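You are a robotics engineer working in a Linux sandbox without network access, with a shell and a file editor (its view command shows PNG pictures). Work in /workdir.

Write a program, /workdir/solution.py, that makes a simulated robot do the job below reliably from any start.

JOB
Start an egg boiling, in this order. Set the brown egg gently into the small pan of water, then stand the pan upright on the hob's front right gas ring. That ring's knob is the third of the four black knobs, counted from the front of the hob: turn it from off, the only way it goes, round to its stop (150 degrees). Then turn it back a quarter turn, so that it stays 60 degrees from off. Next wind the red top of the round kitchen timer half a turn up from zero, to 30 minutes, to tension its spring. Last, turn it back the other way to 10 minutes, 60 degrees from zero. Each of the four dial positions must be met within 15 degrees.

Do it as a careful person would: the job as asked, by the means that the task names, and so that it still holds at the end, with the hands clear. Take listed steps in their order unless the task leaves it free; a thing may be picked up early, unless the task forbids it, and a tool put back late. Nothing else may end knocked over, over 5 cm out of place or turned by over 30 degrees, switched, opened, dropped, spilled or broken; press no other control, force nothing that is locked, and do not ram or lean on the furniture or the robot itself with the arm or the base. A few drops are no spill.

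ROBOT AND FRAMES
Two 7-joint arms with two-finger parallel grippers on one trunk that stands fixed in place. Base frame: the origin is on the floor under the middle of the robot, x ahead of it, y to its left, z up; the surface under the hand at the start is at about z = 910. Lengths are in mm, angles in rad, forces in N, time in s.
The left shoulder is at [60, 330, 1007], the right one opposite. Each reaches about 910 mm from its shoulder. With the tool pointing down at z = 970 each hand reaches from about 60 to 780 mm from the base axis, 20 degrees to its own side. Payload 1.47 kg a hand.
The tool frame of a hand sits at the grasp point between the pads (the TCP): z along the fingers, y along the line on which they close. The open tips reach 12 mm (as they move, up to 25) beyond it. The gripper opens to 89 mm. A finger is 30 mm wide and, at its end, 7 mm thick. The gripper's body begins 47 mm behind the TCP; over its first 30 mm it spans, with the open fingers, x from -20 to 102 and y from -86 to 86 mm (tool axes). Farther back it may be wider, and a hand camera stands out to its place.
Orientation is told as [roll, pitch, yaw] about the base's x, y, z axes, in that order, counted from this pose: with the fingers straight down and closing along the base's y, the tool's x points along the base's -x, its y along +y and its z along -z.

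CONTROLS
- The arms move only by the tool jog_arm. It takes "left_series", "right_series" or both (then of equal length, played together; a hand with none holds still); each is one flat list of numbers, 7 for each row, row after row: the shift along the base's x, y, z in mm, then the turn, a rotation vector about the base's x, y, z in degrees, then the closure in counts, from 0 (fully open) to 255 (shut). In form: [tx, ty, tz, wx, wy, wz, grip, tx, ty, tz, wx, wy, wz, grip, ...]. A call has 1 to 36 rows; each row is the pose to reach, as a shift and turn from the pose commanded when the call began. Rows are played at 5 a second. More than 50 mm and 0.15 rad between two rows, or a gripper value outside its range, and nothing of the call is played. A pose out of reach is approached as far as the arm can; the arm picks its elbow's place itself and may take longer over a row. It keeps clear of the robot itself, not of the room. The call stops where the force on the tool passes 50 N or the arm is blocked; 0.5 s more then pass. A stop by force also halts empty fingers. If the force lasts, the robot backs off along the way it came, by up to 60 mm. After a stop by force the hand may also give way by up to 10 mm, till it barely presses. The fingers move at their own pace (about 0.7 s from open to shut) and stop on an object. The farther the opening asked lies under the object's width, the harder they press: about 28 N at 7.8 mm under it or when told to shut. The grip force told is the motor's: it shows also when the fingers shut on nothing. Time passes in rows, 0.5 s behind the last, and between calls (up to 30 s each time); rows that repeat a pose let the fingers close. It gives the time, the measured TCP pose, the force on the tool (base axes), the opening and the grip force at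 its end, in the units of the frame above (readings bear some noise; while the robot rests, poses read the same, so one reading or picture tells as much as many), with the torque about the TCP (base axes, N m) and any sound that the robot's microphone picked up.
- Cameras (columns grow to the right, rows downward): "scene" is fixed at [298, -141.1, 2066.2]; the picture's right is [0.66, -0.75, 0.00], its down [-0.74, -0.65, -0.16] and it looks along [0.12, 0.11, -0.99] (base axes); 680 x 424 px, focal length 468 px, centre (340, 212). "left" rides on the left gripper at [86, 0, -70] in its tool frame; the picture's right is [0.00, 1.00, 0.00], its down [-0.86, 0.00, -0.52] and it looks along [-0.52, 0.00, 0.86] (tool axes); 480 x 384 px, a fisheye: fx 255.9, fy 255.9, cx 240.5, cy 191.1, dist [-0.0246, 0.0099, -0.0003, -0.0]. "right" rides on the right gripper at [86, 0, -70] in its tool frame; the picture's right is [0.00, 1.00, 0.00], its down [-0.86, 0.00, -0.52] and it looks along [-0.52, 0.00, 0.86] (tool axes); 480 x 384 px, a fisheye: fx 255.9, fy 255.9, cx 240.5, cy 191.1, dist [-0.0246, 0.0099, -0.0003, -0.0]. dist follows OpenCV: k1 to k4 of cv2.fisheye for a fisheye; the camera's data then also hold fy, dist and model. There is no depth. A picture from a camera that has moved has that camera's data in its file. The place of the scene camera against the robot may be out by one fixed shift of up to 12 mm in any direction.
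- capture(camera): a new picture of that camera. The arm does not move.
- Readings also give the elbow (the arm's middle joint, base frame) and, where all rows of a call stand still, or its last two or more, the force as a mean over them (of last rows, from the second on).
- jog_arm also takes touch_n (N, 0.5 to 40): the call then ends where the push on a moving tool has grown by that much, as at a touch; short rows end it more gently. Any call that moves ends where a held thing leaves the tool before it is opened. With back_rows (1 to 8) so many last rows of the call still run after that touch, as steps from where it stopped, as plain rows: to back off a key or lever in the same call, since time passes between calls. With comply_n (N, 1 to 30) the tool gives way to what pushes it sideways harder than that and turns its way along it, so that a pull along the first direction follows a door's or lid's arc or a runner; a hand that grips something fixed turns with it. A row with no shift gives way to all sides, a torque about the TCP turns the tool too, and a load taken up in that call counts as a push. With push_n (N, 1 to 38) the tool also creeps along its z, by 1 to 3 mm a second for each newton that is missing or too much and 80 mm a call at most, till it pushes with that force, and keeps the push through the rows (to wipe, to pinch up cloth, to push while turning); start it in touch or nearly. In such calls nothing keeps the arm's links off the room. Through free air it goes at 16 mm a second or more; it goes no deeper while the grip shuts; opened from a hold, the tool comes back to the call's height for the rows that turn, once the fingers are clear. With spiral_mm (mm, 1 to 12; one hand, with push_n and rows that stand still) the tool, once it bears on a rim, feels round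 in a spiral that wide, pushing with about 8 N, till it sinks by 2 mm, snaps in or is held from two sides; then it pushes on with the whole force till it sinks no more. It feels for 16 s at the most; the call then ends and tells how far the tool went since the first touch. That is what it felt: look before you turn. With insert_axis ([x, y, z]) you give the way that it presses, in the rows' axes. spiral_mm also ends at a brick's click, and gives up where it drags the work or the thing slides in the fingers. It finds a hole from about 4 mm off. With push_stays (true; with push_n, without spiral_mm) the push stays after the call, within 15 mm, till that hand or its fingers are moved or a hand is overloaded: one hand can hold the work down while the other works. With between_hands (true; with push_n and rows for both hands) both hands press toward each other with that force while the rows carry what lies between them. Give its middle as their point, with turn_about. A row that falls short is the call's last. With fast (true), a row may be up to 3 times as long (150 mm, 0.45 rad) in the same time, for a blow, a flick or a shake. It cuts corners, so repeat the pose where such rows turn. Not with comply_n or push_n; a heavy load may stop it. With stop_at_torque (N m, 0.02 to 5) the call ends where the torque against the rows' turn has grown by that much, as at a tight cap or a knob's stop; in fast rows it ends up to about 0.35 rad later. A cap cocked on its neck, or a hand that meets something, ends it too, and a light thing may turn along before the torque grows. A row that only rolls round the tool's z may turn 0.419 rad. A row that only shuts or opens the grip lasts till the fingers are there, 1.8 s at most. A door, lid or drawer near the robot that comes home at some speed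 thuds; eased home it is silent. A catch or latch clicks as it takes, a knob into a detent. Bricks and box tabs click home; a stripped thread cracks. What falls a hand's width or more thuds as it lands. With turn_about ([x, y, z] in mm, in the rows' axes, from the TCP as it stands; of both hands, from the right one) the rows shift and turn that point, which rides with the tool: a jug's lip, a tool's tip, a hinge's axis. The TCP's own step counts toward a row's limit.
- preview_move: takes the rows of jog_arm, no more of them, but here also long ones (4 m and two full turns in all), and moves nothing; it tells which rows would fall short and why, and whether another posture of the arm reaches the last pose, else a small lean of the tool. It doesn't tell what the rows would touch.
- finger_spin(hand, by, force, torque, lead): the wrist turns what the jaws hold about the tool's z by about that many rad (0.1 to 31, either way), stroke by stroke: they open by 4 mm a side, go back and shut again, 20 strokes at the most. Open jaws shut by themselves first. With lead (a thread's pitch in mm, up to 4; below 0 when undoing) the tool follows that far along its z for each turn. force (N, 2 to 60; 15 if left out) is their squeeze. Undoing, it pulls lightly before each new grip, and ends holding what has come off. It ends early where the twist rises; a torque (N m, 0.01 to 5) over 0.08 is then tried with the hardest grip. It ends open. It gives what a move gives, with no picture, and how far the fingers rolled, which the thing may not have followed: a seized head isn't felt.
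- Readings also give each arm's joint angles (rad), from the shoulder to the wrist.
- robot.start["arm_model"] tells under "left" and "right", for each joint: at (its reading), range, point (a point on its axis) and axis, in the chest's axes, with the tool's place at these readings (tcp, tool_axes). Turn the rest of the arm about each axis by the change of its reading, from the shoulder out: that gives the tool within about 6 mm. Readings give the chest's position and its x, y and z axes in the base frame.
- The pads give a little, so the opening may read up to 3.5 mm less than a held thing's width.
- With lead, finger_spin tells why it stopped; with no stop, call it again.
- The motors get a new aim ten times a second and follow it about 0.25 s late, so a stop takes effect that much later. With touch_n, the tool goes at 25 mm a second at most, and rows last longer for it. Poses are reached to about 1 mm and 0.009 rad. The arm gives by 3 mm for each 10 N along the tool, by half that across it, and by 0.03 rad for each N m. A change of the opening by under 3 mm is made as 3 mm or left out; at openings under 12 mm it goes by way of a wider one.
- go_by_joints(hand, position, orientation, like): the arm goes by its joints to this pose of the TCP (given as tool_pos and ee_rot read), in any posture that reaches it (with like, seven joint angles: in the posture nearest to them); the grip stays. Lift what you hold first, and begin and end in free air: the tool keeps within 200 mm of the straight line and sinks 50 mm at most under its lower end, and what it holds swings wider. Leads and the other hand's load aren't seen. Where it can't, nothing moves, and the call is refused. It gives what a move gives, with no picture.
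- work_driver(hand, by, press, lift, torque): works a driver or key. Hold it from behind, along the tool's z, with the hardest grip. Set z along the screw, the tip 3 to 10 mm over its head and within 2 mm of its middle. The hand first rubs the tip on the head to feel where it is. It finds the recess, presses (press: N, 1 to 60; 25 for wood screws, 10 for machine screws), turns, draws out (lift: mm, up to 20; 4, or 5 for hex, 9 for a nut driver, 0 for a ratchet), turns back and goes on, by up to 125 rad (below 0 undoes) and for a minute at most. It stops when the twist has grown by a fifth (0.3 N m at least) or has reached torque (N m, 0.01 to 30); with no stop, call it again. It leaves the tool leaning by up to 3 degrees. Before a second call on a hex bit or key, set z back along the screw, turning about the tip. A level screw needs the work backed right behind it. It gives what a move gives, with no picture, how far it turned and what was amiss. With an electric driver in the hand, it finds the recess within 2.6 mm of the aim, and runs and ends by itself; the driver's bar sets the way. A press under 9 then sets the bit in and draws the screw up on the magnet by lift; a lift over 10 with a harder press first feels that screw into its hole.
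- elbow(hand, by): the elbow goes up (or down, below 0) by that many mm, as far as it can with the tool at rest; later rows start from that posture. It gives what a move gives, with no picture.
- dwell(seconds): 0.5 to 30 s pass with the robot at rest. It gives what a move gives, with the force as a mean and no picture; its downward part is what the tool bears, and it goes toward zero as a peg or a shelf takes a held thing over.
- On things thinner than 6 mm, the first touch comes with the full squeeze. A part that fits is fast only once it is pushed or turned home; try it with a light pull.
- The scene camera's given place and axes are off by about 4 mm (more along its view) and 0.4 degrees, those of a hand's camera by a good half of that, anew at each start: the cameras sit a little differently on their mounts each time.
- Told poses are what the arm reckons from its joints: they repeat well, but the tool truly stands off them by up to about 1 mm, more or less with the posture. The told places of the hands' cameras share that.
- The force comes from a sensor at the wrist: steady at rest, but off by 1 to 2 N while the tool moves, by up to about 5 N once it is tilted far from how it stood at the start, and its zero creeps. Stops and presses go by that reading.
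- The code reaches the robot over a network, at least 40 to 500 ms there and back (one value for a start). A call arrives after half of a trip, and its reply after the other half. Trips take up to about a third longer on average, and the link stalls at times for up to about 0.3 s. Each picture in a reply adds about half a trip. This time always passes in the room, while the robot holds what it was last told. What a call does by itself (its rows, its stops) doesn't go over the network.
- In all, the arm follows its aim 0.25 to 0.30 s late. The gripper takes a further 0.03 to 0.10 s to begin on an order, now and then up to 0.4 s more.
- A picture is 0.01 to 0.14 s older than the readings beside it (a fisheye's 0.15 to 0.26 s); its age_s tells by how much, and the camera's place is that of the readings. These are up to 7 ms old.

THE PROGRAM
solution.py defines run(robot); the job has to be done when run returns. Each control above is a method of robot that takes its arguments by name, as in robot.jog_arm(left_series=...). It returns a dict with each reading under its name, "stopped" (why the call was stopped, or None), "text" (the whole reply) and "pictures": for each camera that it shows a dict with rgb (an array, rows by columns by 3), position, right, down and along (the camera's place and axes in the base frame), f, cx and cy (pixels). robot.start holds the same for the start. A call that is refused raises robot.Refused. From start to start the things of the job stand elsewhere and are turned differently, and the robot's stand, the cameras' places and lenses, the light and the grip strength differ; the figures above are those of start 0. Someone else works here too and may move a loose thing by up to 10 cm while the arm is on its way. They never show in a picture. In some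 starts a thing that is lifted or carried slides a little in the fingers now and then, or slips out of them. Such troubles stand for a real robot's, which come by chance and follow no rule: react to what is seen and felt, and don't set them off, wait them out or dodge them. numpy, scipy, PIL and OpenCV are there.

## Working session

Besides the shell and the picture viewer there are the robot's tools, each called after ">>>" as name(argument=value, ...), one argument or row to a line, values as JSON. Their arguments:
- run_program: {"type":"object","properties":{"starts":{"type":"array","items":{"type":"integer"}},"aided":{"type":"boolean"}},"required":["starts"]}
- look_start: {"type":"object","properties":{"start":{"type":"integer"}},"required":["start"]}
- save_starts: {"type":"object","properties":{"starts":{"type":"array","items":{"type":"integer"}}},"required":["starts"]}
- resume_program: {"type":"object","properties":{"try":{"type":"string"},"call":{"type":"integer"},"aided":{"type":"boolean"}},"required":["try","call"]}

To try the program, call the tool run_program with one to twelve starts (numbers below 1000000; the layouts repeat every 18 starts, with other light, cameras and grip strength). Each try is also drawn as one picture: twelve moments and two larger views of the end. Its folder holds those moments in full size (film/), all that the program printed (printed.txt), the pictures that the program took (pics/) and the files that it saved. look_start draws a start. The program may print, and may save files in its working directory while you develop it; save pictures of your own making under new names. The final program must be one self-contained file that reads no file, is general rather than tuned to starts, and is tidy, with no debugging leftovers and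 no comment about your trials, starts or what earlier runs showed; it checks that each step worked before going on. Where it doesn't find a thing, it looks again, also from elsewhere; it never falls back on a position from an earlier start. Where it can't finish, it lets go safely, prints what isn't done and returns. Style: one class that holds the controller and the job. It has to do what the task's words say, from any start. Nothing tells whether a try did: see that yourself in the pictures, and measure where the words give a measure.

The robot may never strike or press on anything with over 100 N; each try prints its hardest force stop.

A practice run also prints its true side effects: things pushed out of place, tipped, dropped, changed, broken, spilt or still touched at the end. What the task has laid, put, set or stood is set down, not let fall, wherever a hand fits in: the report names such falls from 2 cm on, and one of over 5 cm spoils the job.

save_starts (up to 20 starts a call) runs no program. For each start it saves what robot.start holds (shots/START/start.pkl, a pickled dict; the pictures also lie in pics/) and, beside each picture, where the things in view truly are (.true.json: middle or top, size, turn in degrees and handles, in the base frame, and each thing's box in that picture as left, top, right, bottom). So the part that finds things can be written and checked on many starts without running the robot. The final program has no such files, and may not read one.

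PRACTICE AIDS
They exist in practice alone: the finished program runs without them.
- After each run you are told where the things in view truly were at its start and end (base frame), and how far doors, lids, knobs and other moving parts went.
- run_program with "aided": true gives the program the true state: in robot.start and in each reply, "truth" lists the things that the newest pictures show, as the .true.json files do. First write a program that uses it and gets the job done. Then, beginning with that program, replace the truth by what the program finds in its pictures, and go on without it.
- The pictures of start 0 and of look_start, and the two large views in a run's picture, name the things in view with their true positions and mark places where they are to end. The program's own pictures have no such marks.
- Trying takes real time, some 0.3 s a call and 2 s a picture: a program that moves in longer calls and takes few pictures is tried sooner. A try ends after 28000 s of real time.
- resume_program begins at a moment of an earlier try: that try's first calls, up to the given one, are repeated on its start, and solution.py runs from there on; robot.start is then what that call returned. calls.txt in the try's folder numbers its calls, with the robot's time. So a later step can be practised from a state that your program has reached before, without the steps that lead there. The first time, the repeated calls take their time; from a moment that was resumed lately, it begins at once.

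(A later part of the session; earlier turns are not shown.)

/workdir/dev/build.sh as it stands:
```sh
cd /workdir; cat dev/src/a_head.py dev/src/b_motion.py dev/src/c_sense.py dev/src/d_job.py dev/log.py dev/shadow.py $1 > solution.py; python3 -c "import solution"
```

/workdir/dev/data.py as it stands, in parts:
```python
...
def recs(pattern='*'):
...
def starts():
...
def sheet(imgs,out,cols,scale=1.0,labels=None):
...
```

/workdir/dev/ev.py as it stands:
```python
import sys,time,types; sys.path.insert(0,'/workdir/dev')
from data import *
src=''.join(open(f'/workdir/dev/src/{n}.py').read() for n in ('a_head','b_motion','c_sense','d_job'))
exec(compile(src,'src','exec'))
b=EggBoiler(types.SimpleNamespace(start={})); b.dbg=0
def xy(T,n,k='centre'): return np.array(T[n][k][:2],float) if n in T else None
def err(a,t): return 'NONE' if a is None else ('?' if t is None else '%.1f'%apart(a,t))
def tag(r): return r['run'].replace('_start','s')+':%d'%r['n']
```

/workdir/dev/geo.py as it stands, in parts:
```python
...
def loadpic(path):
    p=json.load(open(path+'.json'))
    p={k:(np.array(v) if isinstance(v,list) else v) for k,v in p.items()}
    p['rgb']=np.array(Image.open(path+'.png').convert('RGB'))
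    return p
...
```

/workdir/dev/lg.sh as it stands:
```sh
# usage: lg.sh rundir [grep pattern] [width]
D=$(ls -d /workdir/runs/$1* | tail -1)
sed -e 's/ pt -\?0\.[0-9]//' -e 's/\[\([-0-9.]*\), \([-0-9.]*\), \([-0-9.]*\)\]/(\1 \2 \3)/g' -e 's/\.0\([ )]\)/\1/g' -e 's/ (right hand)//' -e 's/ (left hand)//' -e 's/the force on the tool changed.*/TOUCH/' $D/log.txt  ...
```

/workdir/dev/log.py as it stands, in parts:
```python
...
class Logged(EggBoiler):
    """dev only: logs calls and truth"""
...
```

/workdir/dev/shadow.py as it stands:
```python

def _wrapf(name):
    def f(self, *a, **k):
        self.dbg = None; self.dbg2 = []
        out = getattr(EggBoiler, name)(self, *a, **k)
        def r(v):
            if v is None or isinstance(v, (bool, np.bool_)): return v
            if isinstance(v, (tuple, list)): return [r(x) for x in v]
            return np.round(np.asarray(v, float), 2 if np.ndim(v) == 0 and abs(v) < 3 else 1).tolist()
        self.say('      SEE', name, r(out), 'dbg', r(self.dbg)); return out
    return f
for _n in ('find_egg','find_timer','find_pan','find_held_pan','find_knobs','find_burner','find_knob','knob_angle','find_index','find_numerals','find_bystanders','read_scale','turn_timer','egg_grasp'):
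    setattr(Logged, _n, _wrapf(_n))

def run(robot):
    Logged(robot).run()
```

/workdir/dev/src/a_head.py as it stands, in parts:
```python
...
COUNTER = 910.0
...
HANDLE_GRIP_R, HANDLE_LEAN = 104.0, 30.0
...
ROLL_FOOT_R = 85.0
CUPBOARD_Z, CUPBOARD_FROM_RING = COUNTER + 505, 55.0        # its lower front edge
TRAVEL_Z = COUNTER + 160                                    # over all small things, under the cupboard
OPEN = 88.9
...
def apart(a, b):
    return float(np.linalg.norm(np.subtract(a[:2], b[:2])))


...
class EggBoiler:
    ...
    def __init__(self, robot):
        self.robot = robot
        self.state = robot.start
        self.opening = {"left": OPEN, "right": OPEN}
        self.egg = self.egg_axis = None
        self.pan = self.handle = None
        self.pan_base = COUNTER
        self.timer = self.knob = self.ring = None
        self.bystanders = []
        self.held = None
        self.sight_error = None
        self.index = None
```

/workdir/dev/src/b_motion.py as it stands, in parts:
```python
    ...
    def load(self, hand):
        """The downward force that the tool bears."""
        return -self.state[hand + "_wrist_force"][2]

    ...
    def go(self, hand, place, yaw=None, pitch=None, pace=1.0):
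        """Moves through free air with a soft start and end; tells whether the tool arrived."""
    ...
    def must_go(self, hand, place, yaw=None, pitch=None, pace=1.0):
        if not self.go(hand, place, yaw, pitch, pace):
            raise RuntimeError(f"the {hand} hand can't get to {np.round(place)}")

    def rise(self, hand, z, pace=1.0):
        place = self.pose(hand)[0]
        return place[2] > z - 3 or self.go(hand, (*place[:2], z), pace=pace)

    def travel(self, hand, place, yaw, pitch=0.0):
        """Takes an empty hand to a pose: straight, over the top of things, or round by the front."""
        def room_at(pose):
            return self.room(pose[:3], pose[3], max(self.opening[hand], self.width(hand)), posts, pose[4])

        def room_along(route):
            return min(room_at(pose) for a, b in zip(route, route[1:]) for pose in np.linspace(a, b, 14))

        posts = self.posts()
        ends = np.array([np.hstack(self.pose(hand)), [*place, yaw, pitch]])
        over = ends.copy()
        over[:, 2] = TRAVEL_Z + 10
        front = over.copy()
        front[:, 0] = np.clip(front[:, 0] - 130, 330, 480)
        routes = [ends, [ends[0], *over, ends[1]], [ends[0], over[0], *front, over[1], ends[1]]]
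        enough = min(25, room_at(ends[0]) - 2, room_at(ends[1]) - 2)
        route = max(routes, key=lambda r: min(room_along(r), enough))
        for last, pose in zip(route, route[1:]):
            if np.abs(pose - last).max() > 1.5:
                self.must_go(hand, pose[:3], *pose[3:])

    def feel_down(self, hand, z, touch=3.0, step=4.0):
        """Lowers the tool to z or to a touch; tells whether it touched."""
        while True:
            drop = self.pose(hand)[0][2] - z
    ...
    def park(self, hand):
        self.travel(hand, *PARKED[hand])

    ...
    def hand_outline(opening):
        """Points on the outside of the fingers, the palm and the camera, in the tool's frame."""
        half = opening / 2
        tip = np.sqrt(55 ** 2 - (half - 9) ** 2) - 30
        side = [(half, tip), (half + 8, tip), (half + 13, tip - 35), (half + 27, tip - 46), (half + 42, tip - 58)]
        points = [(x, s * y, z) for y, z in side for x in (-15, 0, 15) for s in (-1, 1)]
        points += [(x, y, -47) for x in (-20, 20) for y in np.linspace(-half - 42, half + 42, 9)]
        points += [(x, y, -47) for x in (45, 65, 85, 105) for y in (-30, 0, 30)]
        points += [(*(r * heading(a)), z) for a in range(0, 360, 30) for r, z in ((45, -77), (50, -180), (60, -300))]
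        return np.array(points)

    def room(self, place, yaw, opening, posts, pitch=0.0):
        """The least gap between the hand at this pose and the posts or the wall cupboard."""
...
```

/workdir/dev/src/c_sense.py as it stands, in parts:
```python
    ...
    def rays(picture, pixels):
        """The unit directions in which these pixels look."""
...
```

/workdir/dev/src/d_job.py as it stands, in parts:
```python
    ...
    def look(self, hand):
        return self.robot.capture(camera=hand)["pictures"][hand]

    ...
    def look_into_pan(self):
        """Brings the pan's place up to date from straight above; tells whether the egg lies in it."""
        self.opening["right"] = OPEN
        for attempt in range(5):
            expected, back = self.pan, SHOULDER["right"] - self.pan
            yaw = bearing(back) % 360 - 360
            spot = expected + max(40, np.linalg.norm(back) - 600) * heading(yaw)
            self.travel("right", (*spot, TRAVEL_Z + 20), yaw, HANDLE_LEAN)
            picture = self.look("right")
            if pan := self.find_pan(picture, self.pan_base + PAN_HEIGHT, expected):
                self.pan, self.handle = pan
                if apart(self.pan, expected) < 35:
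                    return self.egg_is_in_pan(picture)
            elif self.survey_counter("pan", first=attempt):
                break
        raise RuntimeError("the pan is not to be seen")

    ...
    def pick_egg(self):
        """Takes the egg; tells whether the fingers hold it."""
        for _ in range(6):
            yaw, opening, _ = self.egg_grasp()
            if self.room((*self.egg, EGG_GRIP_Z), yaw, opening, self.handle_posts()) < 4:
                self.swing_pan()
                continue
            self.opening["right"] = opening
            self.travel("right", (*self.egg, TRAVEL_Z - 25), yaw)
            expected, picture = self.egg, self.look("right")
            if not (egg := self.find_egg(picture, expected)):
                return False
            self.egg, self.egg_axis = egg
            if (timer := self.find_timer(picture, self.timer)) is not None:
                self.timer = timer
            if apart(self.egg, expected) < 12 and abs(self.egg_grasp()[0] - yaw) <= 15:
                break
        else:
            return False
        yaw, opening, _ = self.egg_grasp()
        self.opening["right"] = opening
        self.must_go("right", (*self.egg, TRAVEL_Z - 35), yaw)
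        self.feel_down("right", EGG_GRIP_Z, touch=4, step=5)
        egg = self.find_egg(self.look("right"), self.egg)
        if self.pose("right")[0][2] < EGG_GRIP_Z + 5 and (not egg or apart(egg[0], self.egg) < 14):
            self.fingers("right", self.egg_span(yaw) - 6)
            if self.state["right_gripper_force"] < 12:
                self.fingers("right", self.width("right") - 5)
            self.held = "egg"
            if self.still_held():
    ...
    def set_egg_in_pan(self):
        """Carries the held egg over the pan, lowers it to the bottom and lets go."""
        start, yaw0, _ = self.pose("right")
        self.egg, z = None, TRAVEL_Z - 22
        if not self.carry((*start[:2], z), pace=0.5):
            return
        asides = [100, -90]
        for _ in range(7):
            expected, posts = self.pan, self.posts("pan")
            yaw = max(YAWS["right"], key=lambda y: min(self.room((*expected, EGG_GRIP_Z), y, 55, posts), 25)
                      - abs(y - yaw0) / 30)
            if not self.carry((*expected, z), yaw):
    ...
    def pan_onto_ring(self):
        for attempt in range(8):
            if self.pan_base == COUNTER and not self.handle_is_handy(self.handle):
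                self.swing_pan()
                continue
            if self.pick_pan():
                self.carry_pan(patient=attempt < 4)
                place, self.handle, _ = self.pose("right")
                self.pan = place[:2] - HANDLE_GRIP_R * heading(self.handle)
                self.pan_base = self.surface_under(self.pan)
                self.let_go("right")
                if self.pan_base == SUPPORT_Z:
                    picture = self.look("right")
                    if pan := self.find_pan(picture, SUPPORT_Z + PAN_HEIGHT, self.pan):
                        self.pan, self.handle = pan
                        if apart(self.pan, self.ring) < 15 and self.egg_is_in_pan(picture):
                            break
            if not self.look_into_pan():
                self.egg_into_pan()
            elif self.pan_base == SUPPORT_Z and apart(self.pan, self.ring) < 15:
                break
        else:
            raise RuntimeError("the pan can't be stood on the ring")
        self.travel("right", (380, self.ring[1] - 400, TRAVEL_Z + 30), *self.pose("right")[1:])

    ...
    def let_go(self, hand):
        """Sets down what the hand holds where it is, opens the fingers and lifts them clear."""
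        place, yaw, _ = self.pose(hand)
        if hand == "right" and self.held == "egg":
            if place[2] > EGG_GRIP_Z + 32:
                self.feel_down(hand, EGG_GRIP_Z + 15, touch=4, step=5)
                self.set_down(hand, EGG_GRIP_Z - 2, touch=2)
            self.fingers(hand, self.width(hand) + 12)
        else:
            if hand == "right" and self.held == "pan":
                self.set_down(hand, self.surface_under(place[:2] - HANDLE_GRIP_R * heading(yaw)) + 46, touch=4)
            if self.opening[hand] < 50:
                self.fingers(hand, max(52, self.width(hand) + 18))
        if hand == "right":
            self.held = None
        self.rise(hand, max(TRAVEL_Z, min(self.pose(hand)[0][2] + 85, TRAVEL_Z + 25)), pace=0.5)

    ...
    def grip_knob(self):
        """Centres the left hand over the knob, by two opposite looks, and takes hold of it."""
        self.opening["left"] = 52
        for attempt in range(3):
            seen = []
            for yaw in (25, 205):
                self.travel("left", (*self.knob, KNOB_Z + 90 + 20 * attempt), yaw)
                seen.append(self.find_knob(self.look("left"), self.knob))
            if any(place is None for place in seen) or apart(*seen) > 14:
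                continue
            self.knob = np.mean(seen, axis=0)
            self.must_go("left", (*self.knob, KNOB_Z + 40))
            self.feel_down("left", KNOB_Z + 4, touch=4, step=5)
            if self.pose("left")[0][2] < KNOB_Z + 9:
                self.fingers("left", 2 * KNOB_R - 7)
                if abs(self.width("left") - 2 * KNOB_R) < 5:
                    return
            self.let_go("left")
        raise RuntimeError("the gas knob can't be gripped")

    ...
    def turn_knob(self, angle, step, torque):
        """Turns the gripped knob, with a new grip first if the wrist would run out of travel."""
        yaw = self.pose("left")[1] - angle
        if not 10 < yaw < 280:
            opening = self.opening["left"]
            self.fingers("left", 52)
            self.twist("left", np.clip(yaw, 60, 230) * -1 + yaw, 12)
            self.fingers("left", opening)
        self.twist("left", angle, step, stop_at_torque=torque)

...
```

View /workdir/runs/016_start24/film.png

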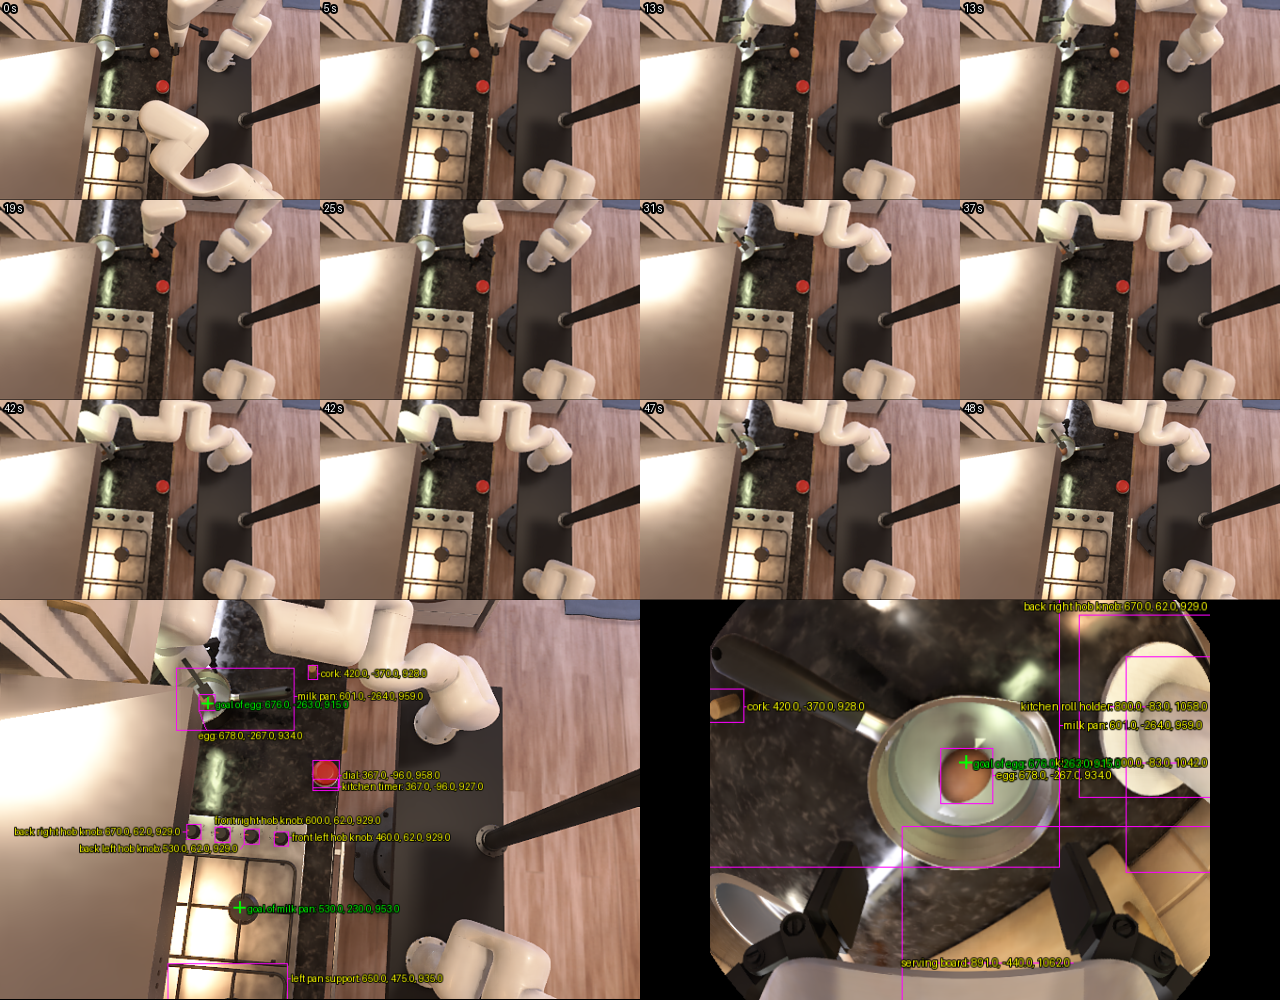

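```bash
cd /workdir; ls runs/016_start24 runs/016_start24/film; tail -8 runs/016_start24/calls.txt | cut -c1-400; python3 - <<'E'
import pickle,json
d=pickle.load(open('shots/0/start.pkl','rb'))
print(json.dumps(d['arm_model']['right'])[:2500])
print(d.keys())
E
ls runs/013_start6; grep -n "let_go\|rise\|look_down" runs/013_start6/log.txt | cut -c1-160 | head
```

```text
runs/016_start24:
calls.txt
film
film.png
log.txt
pics
printed.txt
recs.json
solution.py

runs/016_start24/film:
00_0s.png
01_5s.png
02_13s.png
03_13s.png
04_19s.png
05_25s.png
06_31s.png
07_37s.png
08_42s.png
09_42s.png
10_47s.png
11_48s.png
19 36.5 s jog_arm
20 39.0 s jog_arm
21 40.1 s jog_arm
22 41.6 s jog_arm
23 44.2 s jog_arm
24 45.5 s jog_arm
25 46.7 s jog_arm
26 47.7 s jog_arm
{"at": [1.14843, -0.40719, -0.43354, 1.73102, -0.17104, 1.78303, -2.43142], "range": [[-3.05433, 3.05433], [-2.02458, 2.05949], [-3.05433, 3.05433], [-0.05236, 3.15905], [-3.05433, 3.05433], [-1.65806, 3.10669], [-3.05433, 3.05433]], "point": [[60.0, -330.0, 0.0], [60.0, -330.0, 0.0], [12.4, -435.8, 269.0], [50.5, -405.0, 287.9], [300.9, -206.9, 434.0], [300.9, -206.9, 434.0], [358.4, -157.4, 336.8]], "axis": [[0.0, 0.0, 1.0], [-0.9121, 0.41, 0.0], [-0.1624, -0.3612, 0.9182], [-0.6696, 0.7238, 0.1664], [0.7414, 0.6379, 0.2084], [-0.6522, 0.758, -0.0001], [-0.0017, -0.0015, -1.0]], "slides": [false, false, false, false, false, false, false], "tcp": [358.1, -157.7, 187.0], "tool_axes": [[-1.0, -0.0004, 0.0017], [-0.0004, 1.0, -0.0015], [-0.0017, -0.0015, -1.0]]}
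dict_keys(['stopped', 'text', 'clock', 'left_tool_pos', 'left_ee_rot', 'left_wrist_force', 'left_torque', 'left_gripper_width', 'left_gripper_force', 'left_joint angles', 'left_elbow', 'right_tool_pos', 'right_ee_rot', 'right_wrist_force', 'right_torque', 'right_gripper_width', 'right_gripper_force', 'right_joint angles', 'right_elbow', 'chest position', 'chest axes', 'pictures', 'arm_model'])
calls.txt
film
film.png
log.txt
pics
printed.txt
recs.json
solution.py
6:  11.3 r go<travel<look_down_on                   n18 p [379.9, -208.9, 1149.5] y -86.7 pt 14.9 F [0.0, 0.1, -0.1] M [0.0, -0.01, 0.01] w 88.8/89 gf 0   
7:  15.5 r go<travel<look_down_on                   n18 p [419.8, -267.7, 1080.4] y -173.1 pt 29.9 F [0.4, -0.3, 0.2] M [0.04, 0.07, 0.02] w 88.8/89 gf 0   
8:  17.6 r go<travel<look_down_on                   n7 p [581.0, -267.9, 1078.2] y -173.2 pt 30.1 F [0.0, -0.9, 0.6] M [0.1, 0.03, 0.06] w 88.8/89 gf 0   
9:   LOOK 3 look_down_on<look_into_pan<egg_into_pan egg [423.0, -278.0, 929.0] pan [676.0, -263.0, 915.0] -176.0 0 knob 0.0 tim [367.0, -96.0, 958.0] -90.0 0.0
17:  36.4 r go<rise<set_egg_in_pan                   n9 p [423.1, -278.1, 1052.5] y -25.0 pt 0.1 F [0.0, -0.2, -0.6] M [0.02, 0.0, 0.0] w 44.8/38 gf 16   
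25:  52.3 r go<rise<set_egg_in_pan                   n8 p [676.4, -263.6, 1059.5] y -44.9 pt 0.2 F [0.0, 0.2, -0.2] M [-0.04, 0.0, 0.0] w 56.0/56 gf 0   
26:  58.3 r go<travel<look_down_on                   n27 p [580.2, -267.6, 1078.4] y -173.6 pt 29.7 F [0.1, -0.5, 0.2] M [0.07, 0.02, 0.03] w 88.8/89 gf 0   
27:   LOOK 8 look_down_on<look_into_pan<egg_into_pan egg [676.0, -265.0, 934.0] pan [676.0, -263.0, 915.0] -176.0 0 knob 0.0 tim [367.0, -96.0, 958.0] -90.0 0.0
38:  73.2 r go<rise<carry_pan                        n5 p [572.1, -269.6, 1026.0] y -176.0 pt 30.2 F [0.0, -0.9, -7.3] M [0.06, 0.66, 0.07] w 24.4/0 gf 28   
47:  91.1 r go<rise<carry_pan                        n7 p [444.7, 170.4, 1087.3] y -145.2 pt 30.2 F [-0.1, -0.3, 0.3] M [0.04, -0.01, 0.01] w 50.0/50 gf 0   
```

```bash
cd /workdir; python3 - <<'E'
from PIL import Image
ims=[Image.open(f'runs/016_start24/film/{n}.png') for n in ('09_42s','11_48s')]
print(ims[0].size)
w,h=ims[0].size
S=Image.new('RGB',(1400,700))
for i,im in enumerate(ims): S.paste(im.crop((int(w*.1),0,int(w*.6),int(w*.5))).resize((700,700),Image.LANCZOS),(700*i,0))
S.save('dev/m.png')
E
cat shots/6/pics/000_scene.true.json | python3 -c "
import json,sys
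d=json.load(sys.stdin)
for t in (d if isinstance(d,list) else d['things']): print({k:v for k,v in t.items() if k!='box'})" | cut -c1-220
```

```text
(640, 400)
{'name': 'egg', 'centre': [423.0, -278.0, 929.0], 'size': [43.0, 43.0, 57.0], 'yaw': 53.0, 'tilt': 102, 'foot_top_z': [895.0, 964.0]}
{'name': 'milk pan', 'top': [676.0, -263.0, 915.0], 'size': [93.0, 93.0], 'yaw': -176.0}
{'name': 'milk pan', 'centre': [601.0, -264.0, 959.0], 'size': [288.0, 145.0, 98.0], 'yaw': -176.0, 'tilt': 0, 'foot_top_z': [910.0, 1008.0], 'handles': [[516.0, -273.0, 986.0]]}
{'name': 'front right gas ring', 'top': [530.0, 230.0, 953.0], 'size': [200.0, 200.0], 'yaw': -90.0}
{'name': 'front right hob knob', 'centre': [600.0, 62.0, 929.0], 'handles': [[600.0, 62.0, 934.0]], 'moves': 'turns', 'axis': [0.0, 0.0, -1.0], 'pivot': [600.0, 62.0, 917.0], 'now': 0.0, 'shut_open': [0.0, 150.0]}
{'name': 'dial', 'centre': [367.0, -96.0, 958.0], 'moves': 'turns', 'axis': [0.0, 0.0, -1.0], 'pivot': [367.0, -96.0, 949.0], 'now': 0.0, 'shut_open': [0.0, 355.0]}
{'name': 'kitchen timer', 'centre': [367.0, -96.0, 927.0], 'size': [62.0, 62.0, 34.0], 'yaw': -90.0, 'tilt': 0, 'foot_top_z': [910.0, 944.0]}
{'name': 'front left hob knob', 'centre': [460.0, 62.0, 929.0], 'handles': [[460.0, 62.0, 934.0]], 'moves': 'turns', 'axis': [0.0, 0.0, -1.0], 'pivot': [460.0, 62.0, 917.0], 'now': 0.0, 'shut_open': [0.0, 150.0]}
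{'name': 'cork', 'centre': [420.0, -370.0, 928.0], 'size': [22.0, 22.0, 36.0], 'yaw': -90.0, 'tilt': 0, 'foot_top_z': [910.0, 946.0]}
{'name': 'back left hob knob', 'centre': [530.0, 62.0, 929.0], 'handles': [[530.0, 62.0, 934.0]], 'moves': 'turns', 'axis': [0.0, 0.0, -1.0], 'pivot': [530.0, 62.0, 917.0], 'now': 0.0, 'shut_open': [0.0, 150.0]}
```

View /workdir/dev/m.png

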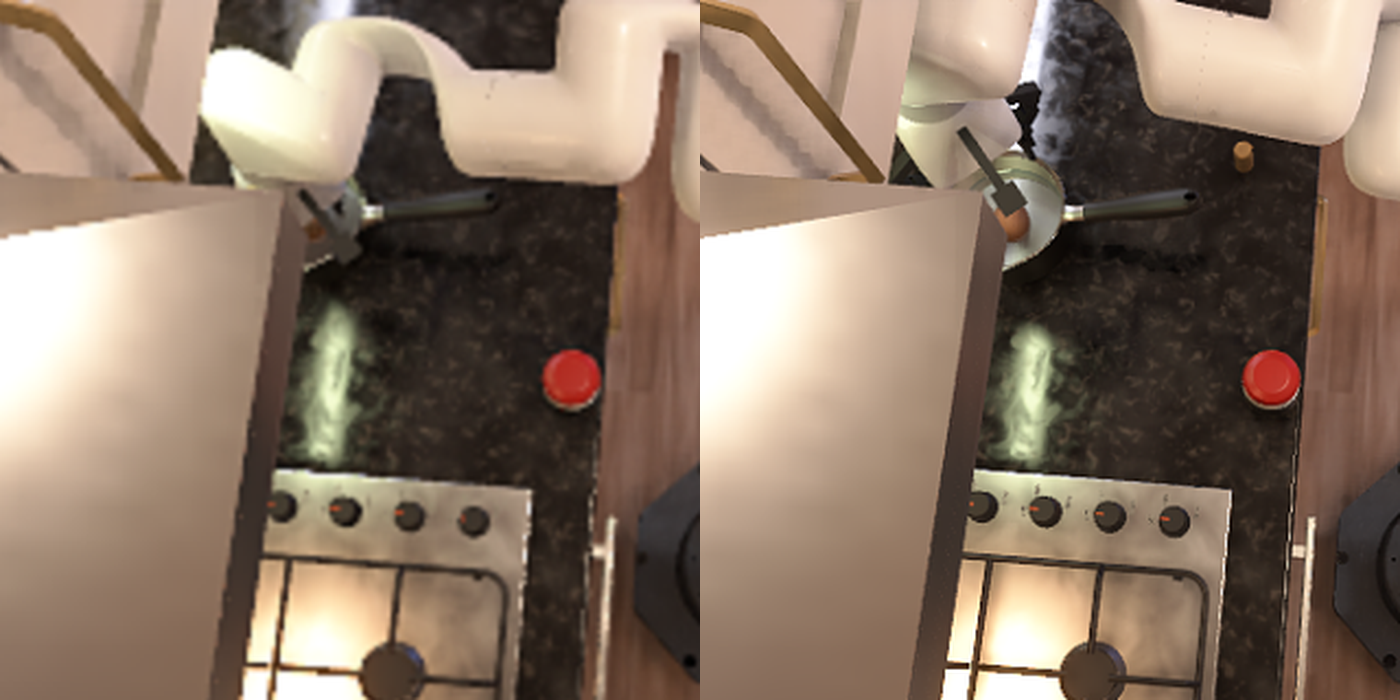

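```bash
cd /workdir; cat > dev/x2.py <<'E'

def run(robot):
    b=Logged(robot)
    b.park('left')
    for p,y,pt in (((400,-300,1200),0,-30),((450,-300,1250),0,-65),((450,-300,1120),0,-65),((450,-300,1380),0,-65),((430,-420,1200),-40,-50),((430,-150,1200),35,-50)):
        print(b.go('right',np.array(p,float),y,pt), b.state['right_joint angles'])
        b.look('right')
E
sh dev/build.sh dev/x2.py
```

```text
(no output)
```

>>> run_program(
  starts=[24],
  aided=true,
)

```text
start 24: the program ran to its end; ended at 18 s after 13 calls; force stops 0; side effects: none; picture: runs/017_start24/film.png
truly, at the start (base frame, mm): egg middle [423.0, -278.0, 929.0], turned 53.0 degrees; milk pan top [676.0, -263.0, 915.0], turned -176.0 degrees; milk pan middle [601.0, -264.0, 959.0], turned -176.0 degrees; front right gas ring top [530.0, 230.0, 953.0], turned -90.0 degrees; front right hob knob middle [600.0, 62.0, 929.0], turned to 0.0 degrees (shut 0.0, open 150.0); dial middle [367.0, -96.0, 958.0], turned to 0.0 degrees (shut 0.0, open 355.0); kitchen timer middle [367.0, -96.0, 927.0], turned -90.0 degrees; cork middle [420.0, -370.0, 928.0], turned -90.0 degrees; front left hob knob middle [460.0, 62.0, 929.0], turned to 0.0 degrees (shut 0.0, open 150.0); back left hob knob middle [530.0, 62.0, 929.0], turned to 0.0 degrees (shut 0.0, open 150.0); right pan support middle [650.0, 230.0, 935.0], turned -90.0 degrees; oven temperature dial middle [340.0, 215.0, 819.0], turned to 0.0 degrees (shut 0.0, open 250.0); back right hob knob middle [670.0, 62.0, 929.0], turned to 0.0 degrees (shut 0.0, open 150.0)
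truly, at the end (base frame, mm): egg middle [423.0, -278.0, 929.0], turned 53.0 degrees; milk pan top [676.0, -263.0, 915.0], turned -176.0 degrees; milk pan middle [601.0, -264.0, 959.0], turned -176.0 degrees; front right gas ring top [530.0, 230.0, 953.0], turned -90.0 degrees; front right hob knob middle [600.0, 62.0, 929.0], turned to 0.0 degrees (shut 0.0, open 150.0); dial middle [367.0, -96.0, 958.0], turned to 0.0 degrees (shut 0.0, open 355.0); kitchen timer middle [367.0, -96.0, 927.0], turned -90.0 degrees; front left hob knob middle [460.0, 62.0, 929.0], turned to 0.0 degrees (shut 0.0, open 150.0); cork middle [420.0, -370.0, 928.0], turned -90.0 degrees; back left hob knob middle [530.0, 62.0, 929.0], turned to 0.0 degrees (shut 0.0, open 150.0); oven function dial middle [340.0, 405.0, 819.0], turned to 45.0 degrees (shut 0.0, open 160.0); air fryer timer dial middle [528.0, 835.0, 1140.0], turned to 0.0 degrees (shut 0.0, open 270.0); kitchen roll middle [800.0, -83.0, 1042.0], turned -90.0 degrees; back right hob knob middle [670.0, 62.0, 929.0], turned to 0.0 degrees (shut 0.0, open 150.0); left pan support middle [650.0, 475.0, 935.0], turned -90.0 degrees
truly, parts that move: front right hob knob turns from 0 (shut) to 150 (open) degrees: 0 at the start, 0 to 0 on the way, 0 at the end; dial turns from 0 (shut) to 355 (open) degrees: 0 at the start, 0 to 0 on the way, 0 at the end; front left hob knob turns from 0 (shut) to 150 (open) degrees: 0 at the start, 0 to 0 on the way, 0 at the end; back left hob knob turns from 0 (shut) to 150 (open) degrees: 0 at the start, 0 to 0 on the way, 0 at the end; oven temperature dial turns from 0 (shut) to 250 (open) degrees: 0 at the start, 0 to 0 on the way, 0 at the end; back right hob knob turns from 0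 (shut) to 150 (open) degrees: 0 at the start, 0 to 0 on the way, 0 at the end; oven function dial turns from 0 (shut) to 160 (open) degrees: 45 at the start, 45 to 45 on the way, 45 at the end; cupboard beside the hood door turns from 0 (shut) to 105 (open) degrees: 0 at the start, 0 to 0 on the way, 0 at the end
True [1.021, -0.948, -0.405, 2.176, -0.658, 1.44, -2.489]
True [0.913, -1.103, -0.414, 2.457, -1.173, 0.88, -2.244]
True [0.791, -1.171, -0.592, 2.784, -1.51, 0.66, -2.012]
True [1.007, -0.911, -0.337, 2.019, -0.984, 1.075, -2.438]
True [0.649, -0.885, -0.314, 2.34, -1.052, 1.299, -1.937]
False [1.344, -1.026, -0.574, 2.372, -0.826, 0.89, -2.697]
```

```bash
cd /workdir; sh dev/lg.sh 017 ' r go' 250; python3 - <<'E'
import sys; sys.path.insert(0,'dev')
from data import *
R=recs('017*')
for r in R: print(r['file'],r['position'], [(k,v) for k,v in r['truth'].items() if 'cupb' in k or 'hood' in k][:2])
sheet([loadpic(r['file'])['rgb'] for r in R],'dev/m.png',3,1.0)
E
```

```text
 5.3 r go n5 p (399.8 -300.3 1200.3) y -0.1 pt -29.9 F (0 0.5 0.4) M (-0.03 0.06 -0.03) w 88.8/89 gf 0 {'fast': True} 
 7.1 r go n5 p (449.8 -299.3 1249.6) y -0.4 pt -65 F (0.1 1.7 0.4) M (-0.06 0.09 -0.21) w 88.8/89 gf 0 {'fast': True} 
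 9.2 r go n6 p (450.6 -300.1 1119.6) y 0.1 pt -65 F (0.1 2 0.5) M (-0.07 0.11 -0.25) w 88.8/89 gf 0 {'fast': False} 
 12 r go n10 p (449.7 -299.8 1380.7) y 0.1 pt -65 F (0 1.7 0.3) M (-0.05 0.06 -0.21) w 88.8/89 gf 0 {'fast': False} 
 14.9 r go n9 p (430.5 -420.1 1199.2) y -39.6 pt -50.4 F (-0.4 0.6 1.1) M (0.05 0.07 0.01) w 88.8/89 gf 0 {'fast': False} 
 17.9 r go n11 p (429.7 -149.7 1200.5) y -325 pt -49.7 F (0.5 1.6 -0.1) M (-0.1 0.08 -0.11) w 88.8/89 gf 0 {'fast': True} 
/workdir/runs/017_start24/pics/004_right [291.0, -300.0, 1218.8] []
/workdir/runs/017_start24/pics/006_right [351.0, -298.5, 1202.2] []
/workdir/runs/017_start24/pics/008_right [350.9, -300.2, 1072.3] []
/workdir/runs/017_start24/pics/011_right [350.1, -299.6, 1332.8] [('cupboard beside the hood door', {'name': 'cupboard beside the hood door', 'centre': [639.0, -304.0, 1737.0], 'handles': [[599.0, -55.0, 1537.0]], 'moves': 'turns', 'axis': [0.0, 0.0, 1.0], 'pivot': [630.0, -603.0, 1375.0], 'now': 0.0, 'shut_open': [0.0, 105.0]})]
/workdir/runs/017_start24/pics/013_right [347.7, -349.8, 1178.4] []
/workdir/runs/017_start24/pics/016_right [340.7, -211.7, 1180.9] []
```

View /workdir/dev/m.png

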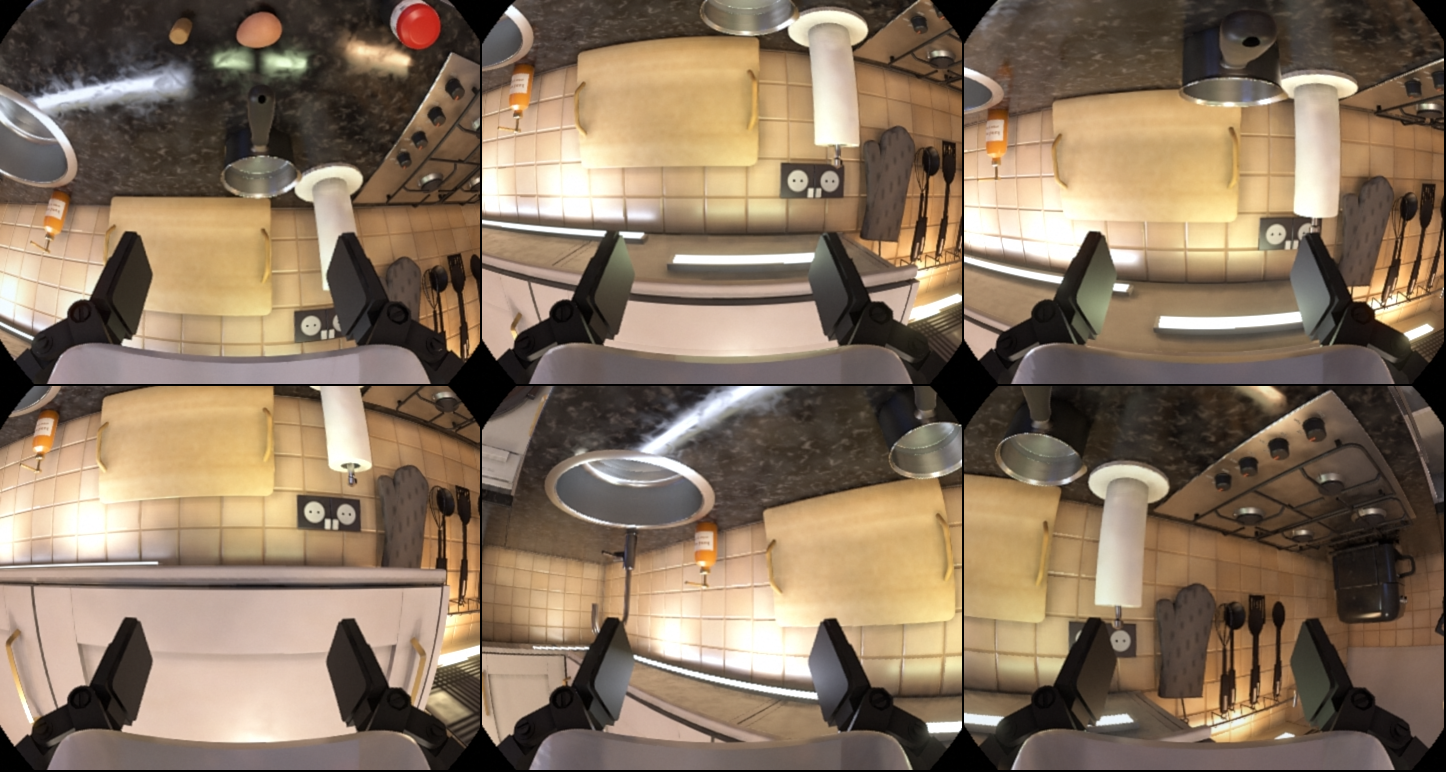

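```bash
cd /workdir; python3 - <<'E'
import sys; sys.path.insert(0,'dev')
from ev import *
R=recs('017*')
for i in (1,3):
    p=loadpic(R[i]['file']); col=p['rgb'][:,236:246].mean((1,2))
    lo,hi=(225,310) if i==1 else (170,215)
    rows=np.arange(lo,hi); g=np.diff(col)[lo:hi]
    for r in rows[np.abs(g)>14]:
        ray=b.rays(p,np.array([[241.,r+.5]]))[0]; c=np.array(p['position'])
        print(i,r,'%.0f'%np.diff(col)[r],['%.0f:%.0f'%(x,c[2]+ray[2]/ray[0]*(x-c[0])) for x in (620,630,640,650,660,950)])
E
```

```text
1 234 16 ['620:1279', '630:1282', '640:1285', '650:1287', '660:1290', '950:1373']
1 235 22 ['620:1280', '630:1283', '640:1286', '650:1289', '660:1292', '950:1376']
1 236 16 ['620:1281', '630:1284', '640:1287', '650:1290', '660:1293', '950:1378']
1 254 55 ['620:1302', '630:1306', '640:1310', '650:1313', '660:1317', '950:1425']
1 255 47 ['620:1303', '630:1307', '640:1311', '650:1315', '660:1319', '950:1428']
1 262 -14 ['620:1312', '630:1316', '640:1320', '650:1324', '660:1328', '950:1447']
1 263 -68 ['620:1313', '630:1317', '640:1321', '650:1326', '660:1330', '950:1449']
1 264 -54 ['620:1314', '630:1319', '640:1323', '650:1327', '660:1331', '950:1452']
1 265 -18 ['620:1316', '630:1320', '640:1324', '650:1328', '660:1333', '950:1455']
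1 284 15 ['620:1340', '630:1345', '640:1351', '650:1356', '660:1361', '950:1510']
1 285 22 ['620:1342', '630:1347', '640:1352', '650:1357', '660:1362', '950:1513']
1 286 20 ['620:1343', '630:1348', '640:1353', '650:1359', '660:1364', '950:1516']
1 296 -38 ['620:1357', '630:1363', '640:1368', '650:1374', '660:1380', '950:1546']
1 297 -58 ['620:1358', '630:1364', '640:1370', '650:1376', '660:1381', '950:1550']
1 298 -27 ['620:1360', '630:1365', '640:1371', '650:1377', '660:1383', '950:1553']
1 304 43 ['620:1368', '630:1374', '640:1381', '650:1387', '660:1393', '950:1572']
1 305 84 ['620:1370', '630:1376', '640:1382', '650:1388', '660:1395', '950:1575']
1 306 16 ['620:1371', '630:1378', '640:1384', '650:1390', '660:1396', '950:1579']
3 179 18 ['620:1349', '630:1350', '640:1350', '650:1351', '660:1352', '950:1369']
3 180 16 ['620:1350', '630:1351', '640:1352', '650:1352', '660:1353', '950:1372']
3 181 16 ['620:1351', '630:1352', '640:1353', '650:1353', '660:1354', '950:1374']
3 182 15 ['620:1352', '630:1353', '640:1354', '650:1355', '660:1355', '950:1376']
3 191 -20 ['620:1362', '630:1363', '640:1364', '650:1365', '660:1366', '950:1398']
3 192 -15 ['620:1363', '630:1364', '640:1365', '650:1366', '660:1368', '950:1400']
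3 196 -22 ['620:1367', '630:1369', '640:1370', '650:1371', '660:1372', '950:1410']
3 197 -28 ['620:1368', '630:1370', '640:1371', '650:1372', '660:1374', '950:1412']
3 198 -25 ['620:1369', '630:1371', '640:1372', '650:1374', '660:1375', '950:1414']
3 200 19 ['620:1372', '630:1373', '640:1375', '650:1376', '660:1377', '950:1419']
3 201 19 ['620:1373', '630:1374', '640:1376', '650:1377', '660:1379', '950:1422']
3 202 33 ['620:1374', '630:1375', '640:1377', '650:1378', '660:1380', '950:1424']
3 203 58 ['620:1375', '630:1376', '640:1378', '650:1380', '660:1381', '950:1426']
3 204 21 ['620:1376', '630:1378', '640:1379', '650:1381', '660:1382', '950:1429']
```

```bash
cd /workdir; python3 - <<'E'
import re
def sub(f,a,b,n=1):
    p=f'dev/src/{f}.py'; s=open(p).read(); assert s.count(a)>=1,(f,a); 
    if n: assert s.count(a)==n,(a,s.count(a))
    open(p,'w').write(s.replace(a,b))
sub('a_head','CUPBOARD_Z, CUPBOARD_FROM_RING = COUNTER + 505, 55.0        # its lower front edge','CUPBOARD_Z, CUPBOARD_FROM_RING = COUNTER + 438, 95.0        # the lower front edge of its pelmet')
sub('a_head','TRAVEL_Z = COUNTER + 160 ','TRAVEL_Z = COUNTER + 138 ')
sub('a_head',"        self.index = None\n","")
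sub('b_motion','(60, -300))]','(60, -285))]')
sub('b_motion','''        place = self.pose(hand)[0]
        return place[2] > z - 3 or self.go(hand, (*place[:2], z), pace=pace)
''','''        """Lifts the tool straight up to z, or as far as the wall cupboard allows."""
        place, yaw, pitch = self.pose(hand)
        while z > TRAVEL_Z and self.room((*place[:2], z), yaw, OPEN, [], pitch) < 15:
            z = max(z - 5, TRAVEL_Z)
        return place[2] > z - 3 or self.go(hand, (*place[:2], z), pace=pace)
''')
sub('b_motion','''        ends = np.array([np.hstack(self.pose(hand)), [*place, yaw, pitch]])
        over = ends.copy()
        over[:, 2] = TRAVEL_Z + 10
        front = over.copy()
        front[:, 0] = np.clip(front[:, 0] - 130, 330, 480)
        routes = [ends, [ends[0], *over, ends[1]], [ends[0], over[0], *front, over[1], ends[1]]]
        enough = min(25, room_at(ends[0]) - 2, room_at(ends[1]) - 2)
        route = max(routes, key=lambda r: min(room_along(r), enough))
        for last, pose in zip(route, route[1:]):
            if np.abs(pose - last).max() > 1.5:
                self.must_go(hand, pose[:3], *pose[3:])
''','''        ends = np.array([np.hstack(self.pose(hand)), [*place, yaw, pitch]])
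        over = ends.copy()
        over[:, 2] = np.maximum(over[:, 2], TRAVEL_Z)
        front = over.copy()
        front[:, 0] = np.clip(front[:, 0] - 130, 330, 480)
        front[:, 2] = np.maximum(front[:, 2], TRAVEL_Z + 10)
        routes = [ends, [ends[0], *over, ends[1]], [ends[0], over[0], *front, over[1], ends[1]]]
        enough = min(22, room_at(ends[0]) - 2, room_at(ends[1]) - 2)
        for route in sorted(routes, key=lambda r: -min(room_along(r), enough))[:2]:
            if all(np.abs(pose - last).max() < 1.5 or self.go(hand, pose[:3], *pose[3:])
                   for last, pose in zip(route, route[1:])):
                return
            self.go(hand, over[0, :3], *over[0, 3:], pace=0.6)
        raise RuntimeError(f"the {hand} hand can't get to {np.round(place)}")
''')
sub('d_job','(*spot, TRAVEL_Z + 20), yaw, HANDLE_LEAN','(*spot, TRAVEL_Z + 42), yaw, HANDLE_LEAN')
sub('d_job','(*self.egg, TRAVEL_Z - 25), yaw','(*self.egg, TRAVEL_Z), yaw')
sub('d_job','(*self.egg, TRAVEL_Z - 35), yaw','(*self.egg, TRAVEL_Z - 12), yaw')
sub('d_job','None, TRAVEL_Z - 22','None, TRAVEL_Z')
sub('d_job','self.ring[1] - 400, TRAVEL_Z + 30)','self.ring[1] - 400, TRAVEL_Z + 52)')
sub('d_job','min(self.pose(hand)[0][2] + 85, TRAVEL_Z + 25)','min(self.pose(hand)[0][2] + 85, TRAVEL_Z + 47)')
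sub('d_job','KNOB_Z + 90 + 20 * attempt','KNOB_Z + 90 + 8 * attempt')
sub('d_job','np.clip(yaw, 60, 230) * -1 + yaw','yaw - np.clip(yaw, 60, 230)')
E
grep -n TRAVEL_Z dev/src/*.py | cut -c1-170; python3 - <<'E'
import sys; sys.path.insert(0,'/workdir/dev')
from ev import *
for r in starts()[::2]:
    T=r['truth']; f=lambda n,k='centre': None if n not in T else T[n][k][:2]
    print(r['run'],'ring',f('front right gas ring_top','top'),'egg',f('egg'),'pan',f('milk pan_top','top'),T['milk pan']['yaw'],'d %.0f'%apart(f('milk pan_top','top'),(60,-330)),'tim',f('dial'),T['kitchen timer']['yaw'])
E
```

```text
dev/src/a_head.py:28:TRAVEL_Z = COUNTER + 138                                    # over all small things, under the cupboard
dev/src/b_motion.py:64:        while z > TRAVEL_Z and self.room((*place[:2], z), yaw, OPEN, [], pitch) < 15:
dev/src/b_motion.py:65:            z = max(z - 5, TRAVEL_Z)
dev/src/b_motion.py:79:        over[:, 2] = np.maximum(over[:, 2], TRAVEL_Z)
dev/src/b_motion.py:82:        front[:, 2] = np.maximum(front[:, 2], TRAVEL_Z + 10)
dev/src/d_job.py:47:            self.travel("right", (*spot, TRAVEL_Z + 42), yaw, HANDLE_LEAN)
dev/src/d_job.py:83:            self.travel("right", (*self.egg, TRAVEL_Z), yaw)
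dev/src/d_job.py:96:        self.must_go("right", (*self.egg, TRAVEL_Z - 12), yaw)
dev/src/d_job.py:107:        self.rise("right", TRAVEL_Z, pace=0.5)
dev/src/d_job.py:129:        self.egg, z = None, TRAVEL_Z
dev/src/d_job.py:228:            self.rise("right", TRAVEL_Z)
dev/src/d_job.py:264:        low_things = [p for p in self.posts("pan", "handle") if p[3] < TRAVEL_Z]
dev/src/d_job.py:305:        self.travel("right", (380, self.ring[1] - 400, TRAVEL_Z + 52), *self.pose("right")[1:])
dev/src/d_job.py:325:        self.rise(hand, max(TRAVEL_Z, min(self.pose(hand)[0][2] + 85, TRAVEL_Z + 47)), pace=0.5)
shot0 ring [480.0, 330.0] egg [301.0, -77.0] pan [527.0, -193.0] -58.0 d 487 tim [436.0, 51.0] -70.0
shot1 ring [530.0, 280.0] egg [375.0, -216.0] pan [548.0, -279.0] 6.0 d 491 tim [603.0, -104.0] -51.0
shot3 ring [480.0, 280.0] egg [399.0, -125.0] pan [563.0, -244.0] -83.0 d 510 tim [366.0, -75.0] 79.0
shot4 ring [530.0, 280.0] egg [408.0, -216.0] pan [543.0, -237.0] -7.0 d 492 tim [550.0, -30.0] 125.0
shot5 ring [480.0, 230.0] egg [448.0, -194.0] pan [540.0, -280.0] -90.0 d 483 tim [610.0, -148.0] -167.0
shot6 ring [530.0, 230.0] egg [423.0, -278.0] pan [676.0, -263.0] -176.0 d 620 tim [367.0, -96.0] -90.0
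shot7 ring [530.0, 280.0] egg [477.0, -138.0] pan [590.0, -230.0] -90.0 d 539 tim [590.0, -98.0] -23.0
shot8 ring [480.0, 330.0] egg [352.0, -192.0] pan [540.0, -180.0] -90.0 d 503 tim [432.0, -61.0] -97.0
shot9 ring [530.0, 280.0] egg [357.0, -239.0] pan [643.0, -250.0] -116.0 d 588 tim [411.0, -67.0] 61.0
shot10 ring [530.0, 280.0] egg [496.0, -178.0] pan [592.0, -258.0] -23.0 d 537 tim [608.0, -107.0] 156.0
shot11 ring [480.0, 280.0] egg [306.0, -225.0] pan [540.0, -230.0] -90.0 d 490 tim [510.0, -32.0] -78.0
shot12 ring [530.0, 280.0] egg [406.0, -225.0] pan [566.0, -216.0] -80.0 d 519 tim [394.0, -31.0] 78.0
shot13 ring [530.0, 230.0] egg [334.0, -269.0] pan [549.0, -303.0] -10.0 d 490 tim [462.0, -150.0] -62.0
shot14 ring [530.0, 280.0] egg [421.0, -131.0] pan [581.0, -253.0] 7.0 d 527 tim [649.0, -82.0] -109.0
shot15 ring [480.0, 280.0] egg [356.0, -119.0] pan [624.0, -252.0] -178.0 d 569 tim [432.0, -31.0] 86.0
shot16 ring [530.0, 230.0] egg [442.0, -167.0] pan [590.0, -280.0] -90.0 d 532 tim [406.0, -124.0] -60.0
shot17 ring [530.0, 280.0] egg [397.0, -139.0] pan [564.0, -196.0] -89.0 d 522 tim [430.0, -237.0] 177.0
```

```bash
cd /workdir; sh dev/build.sh
```

```text
(no output)
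```

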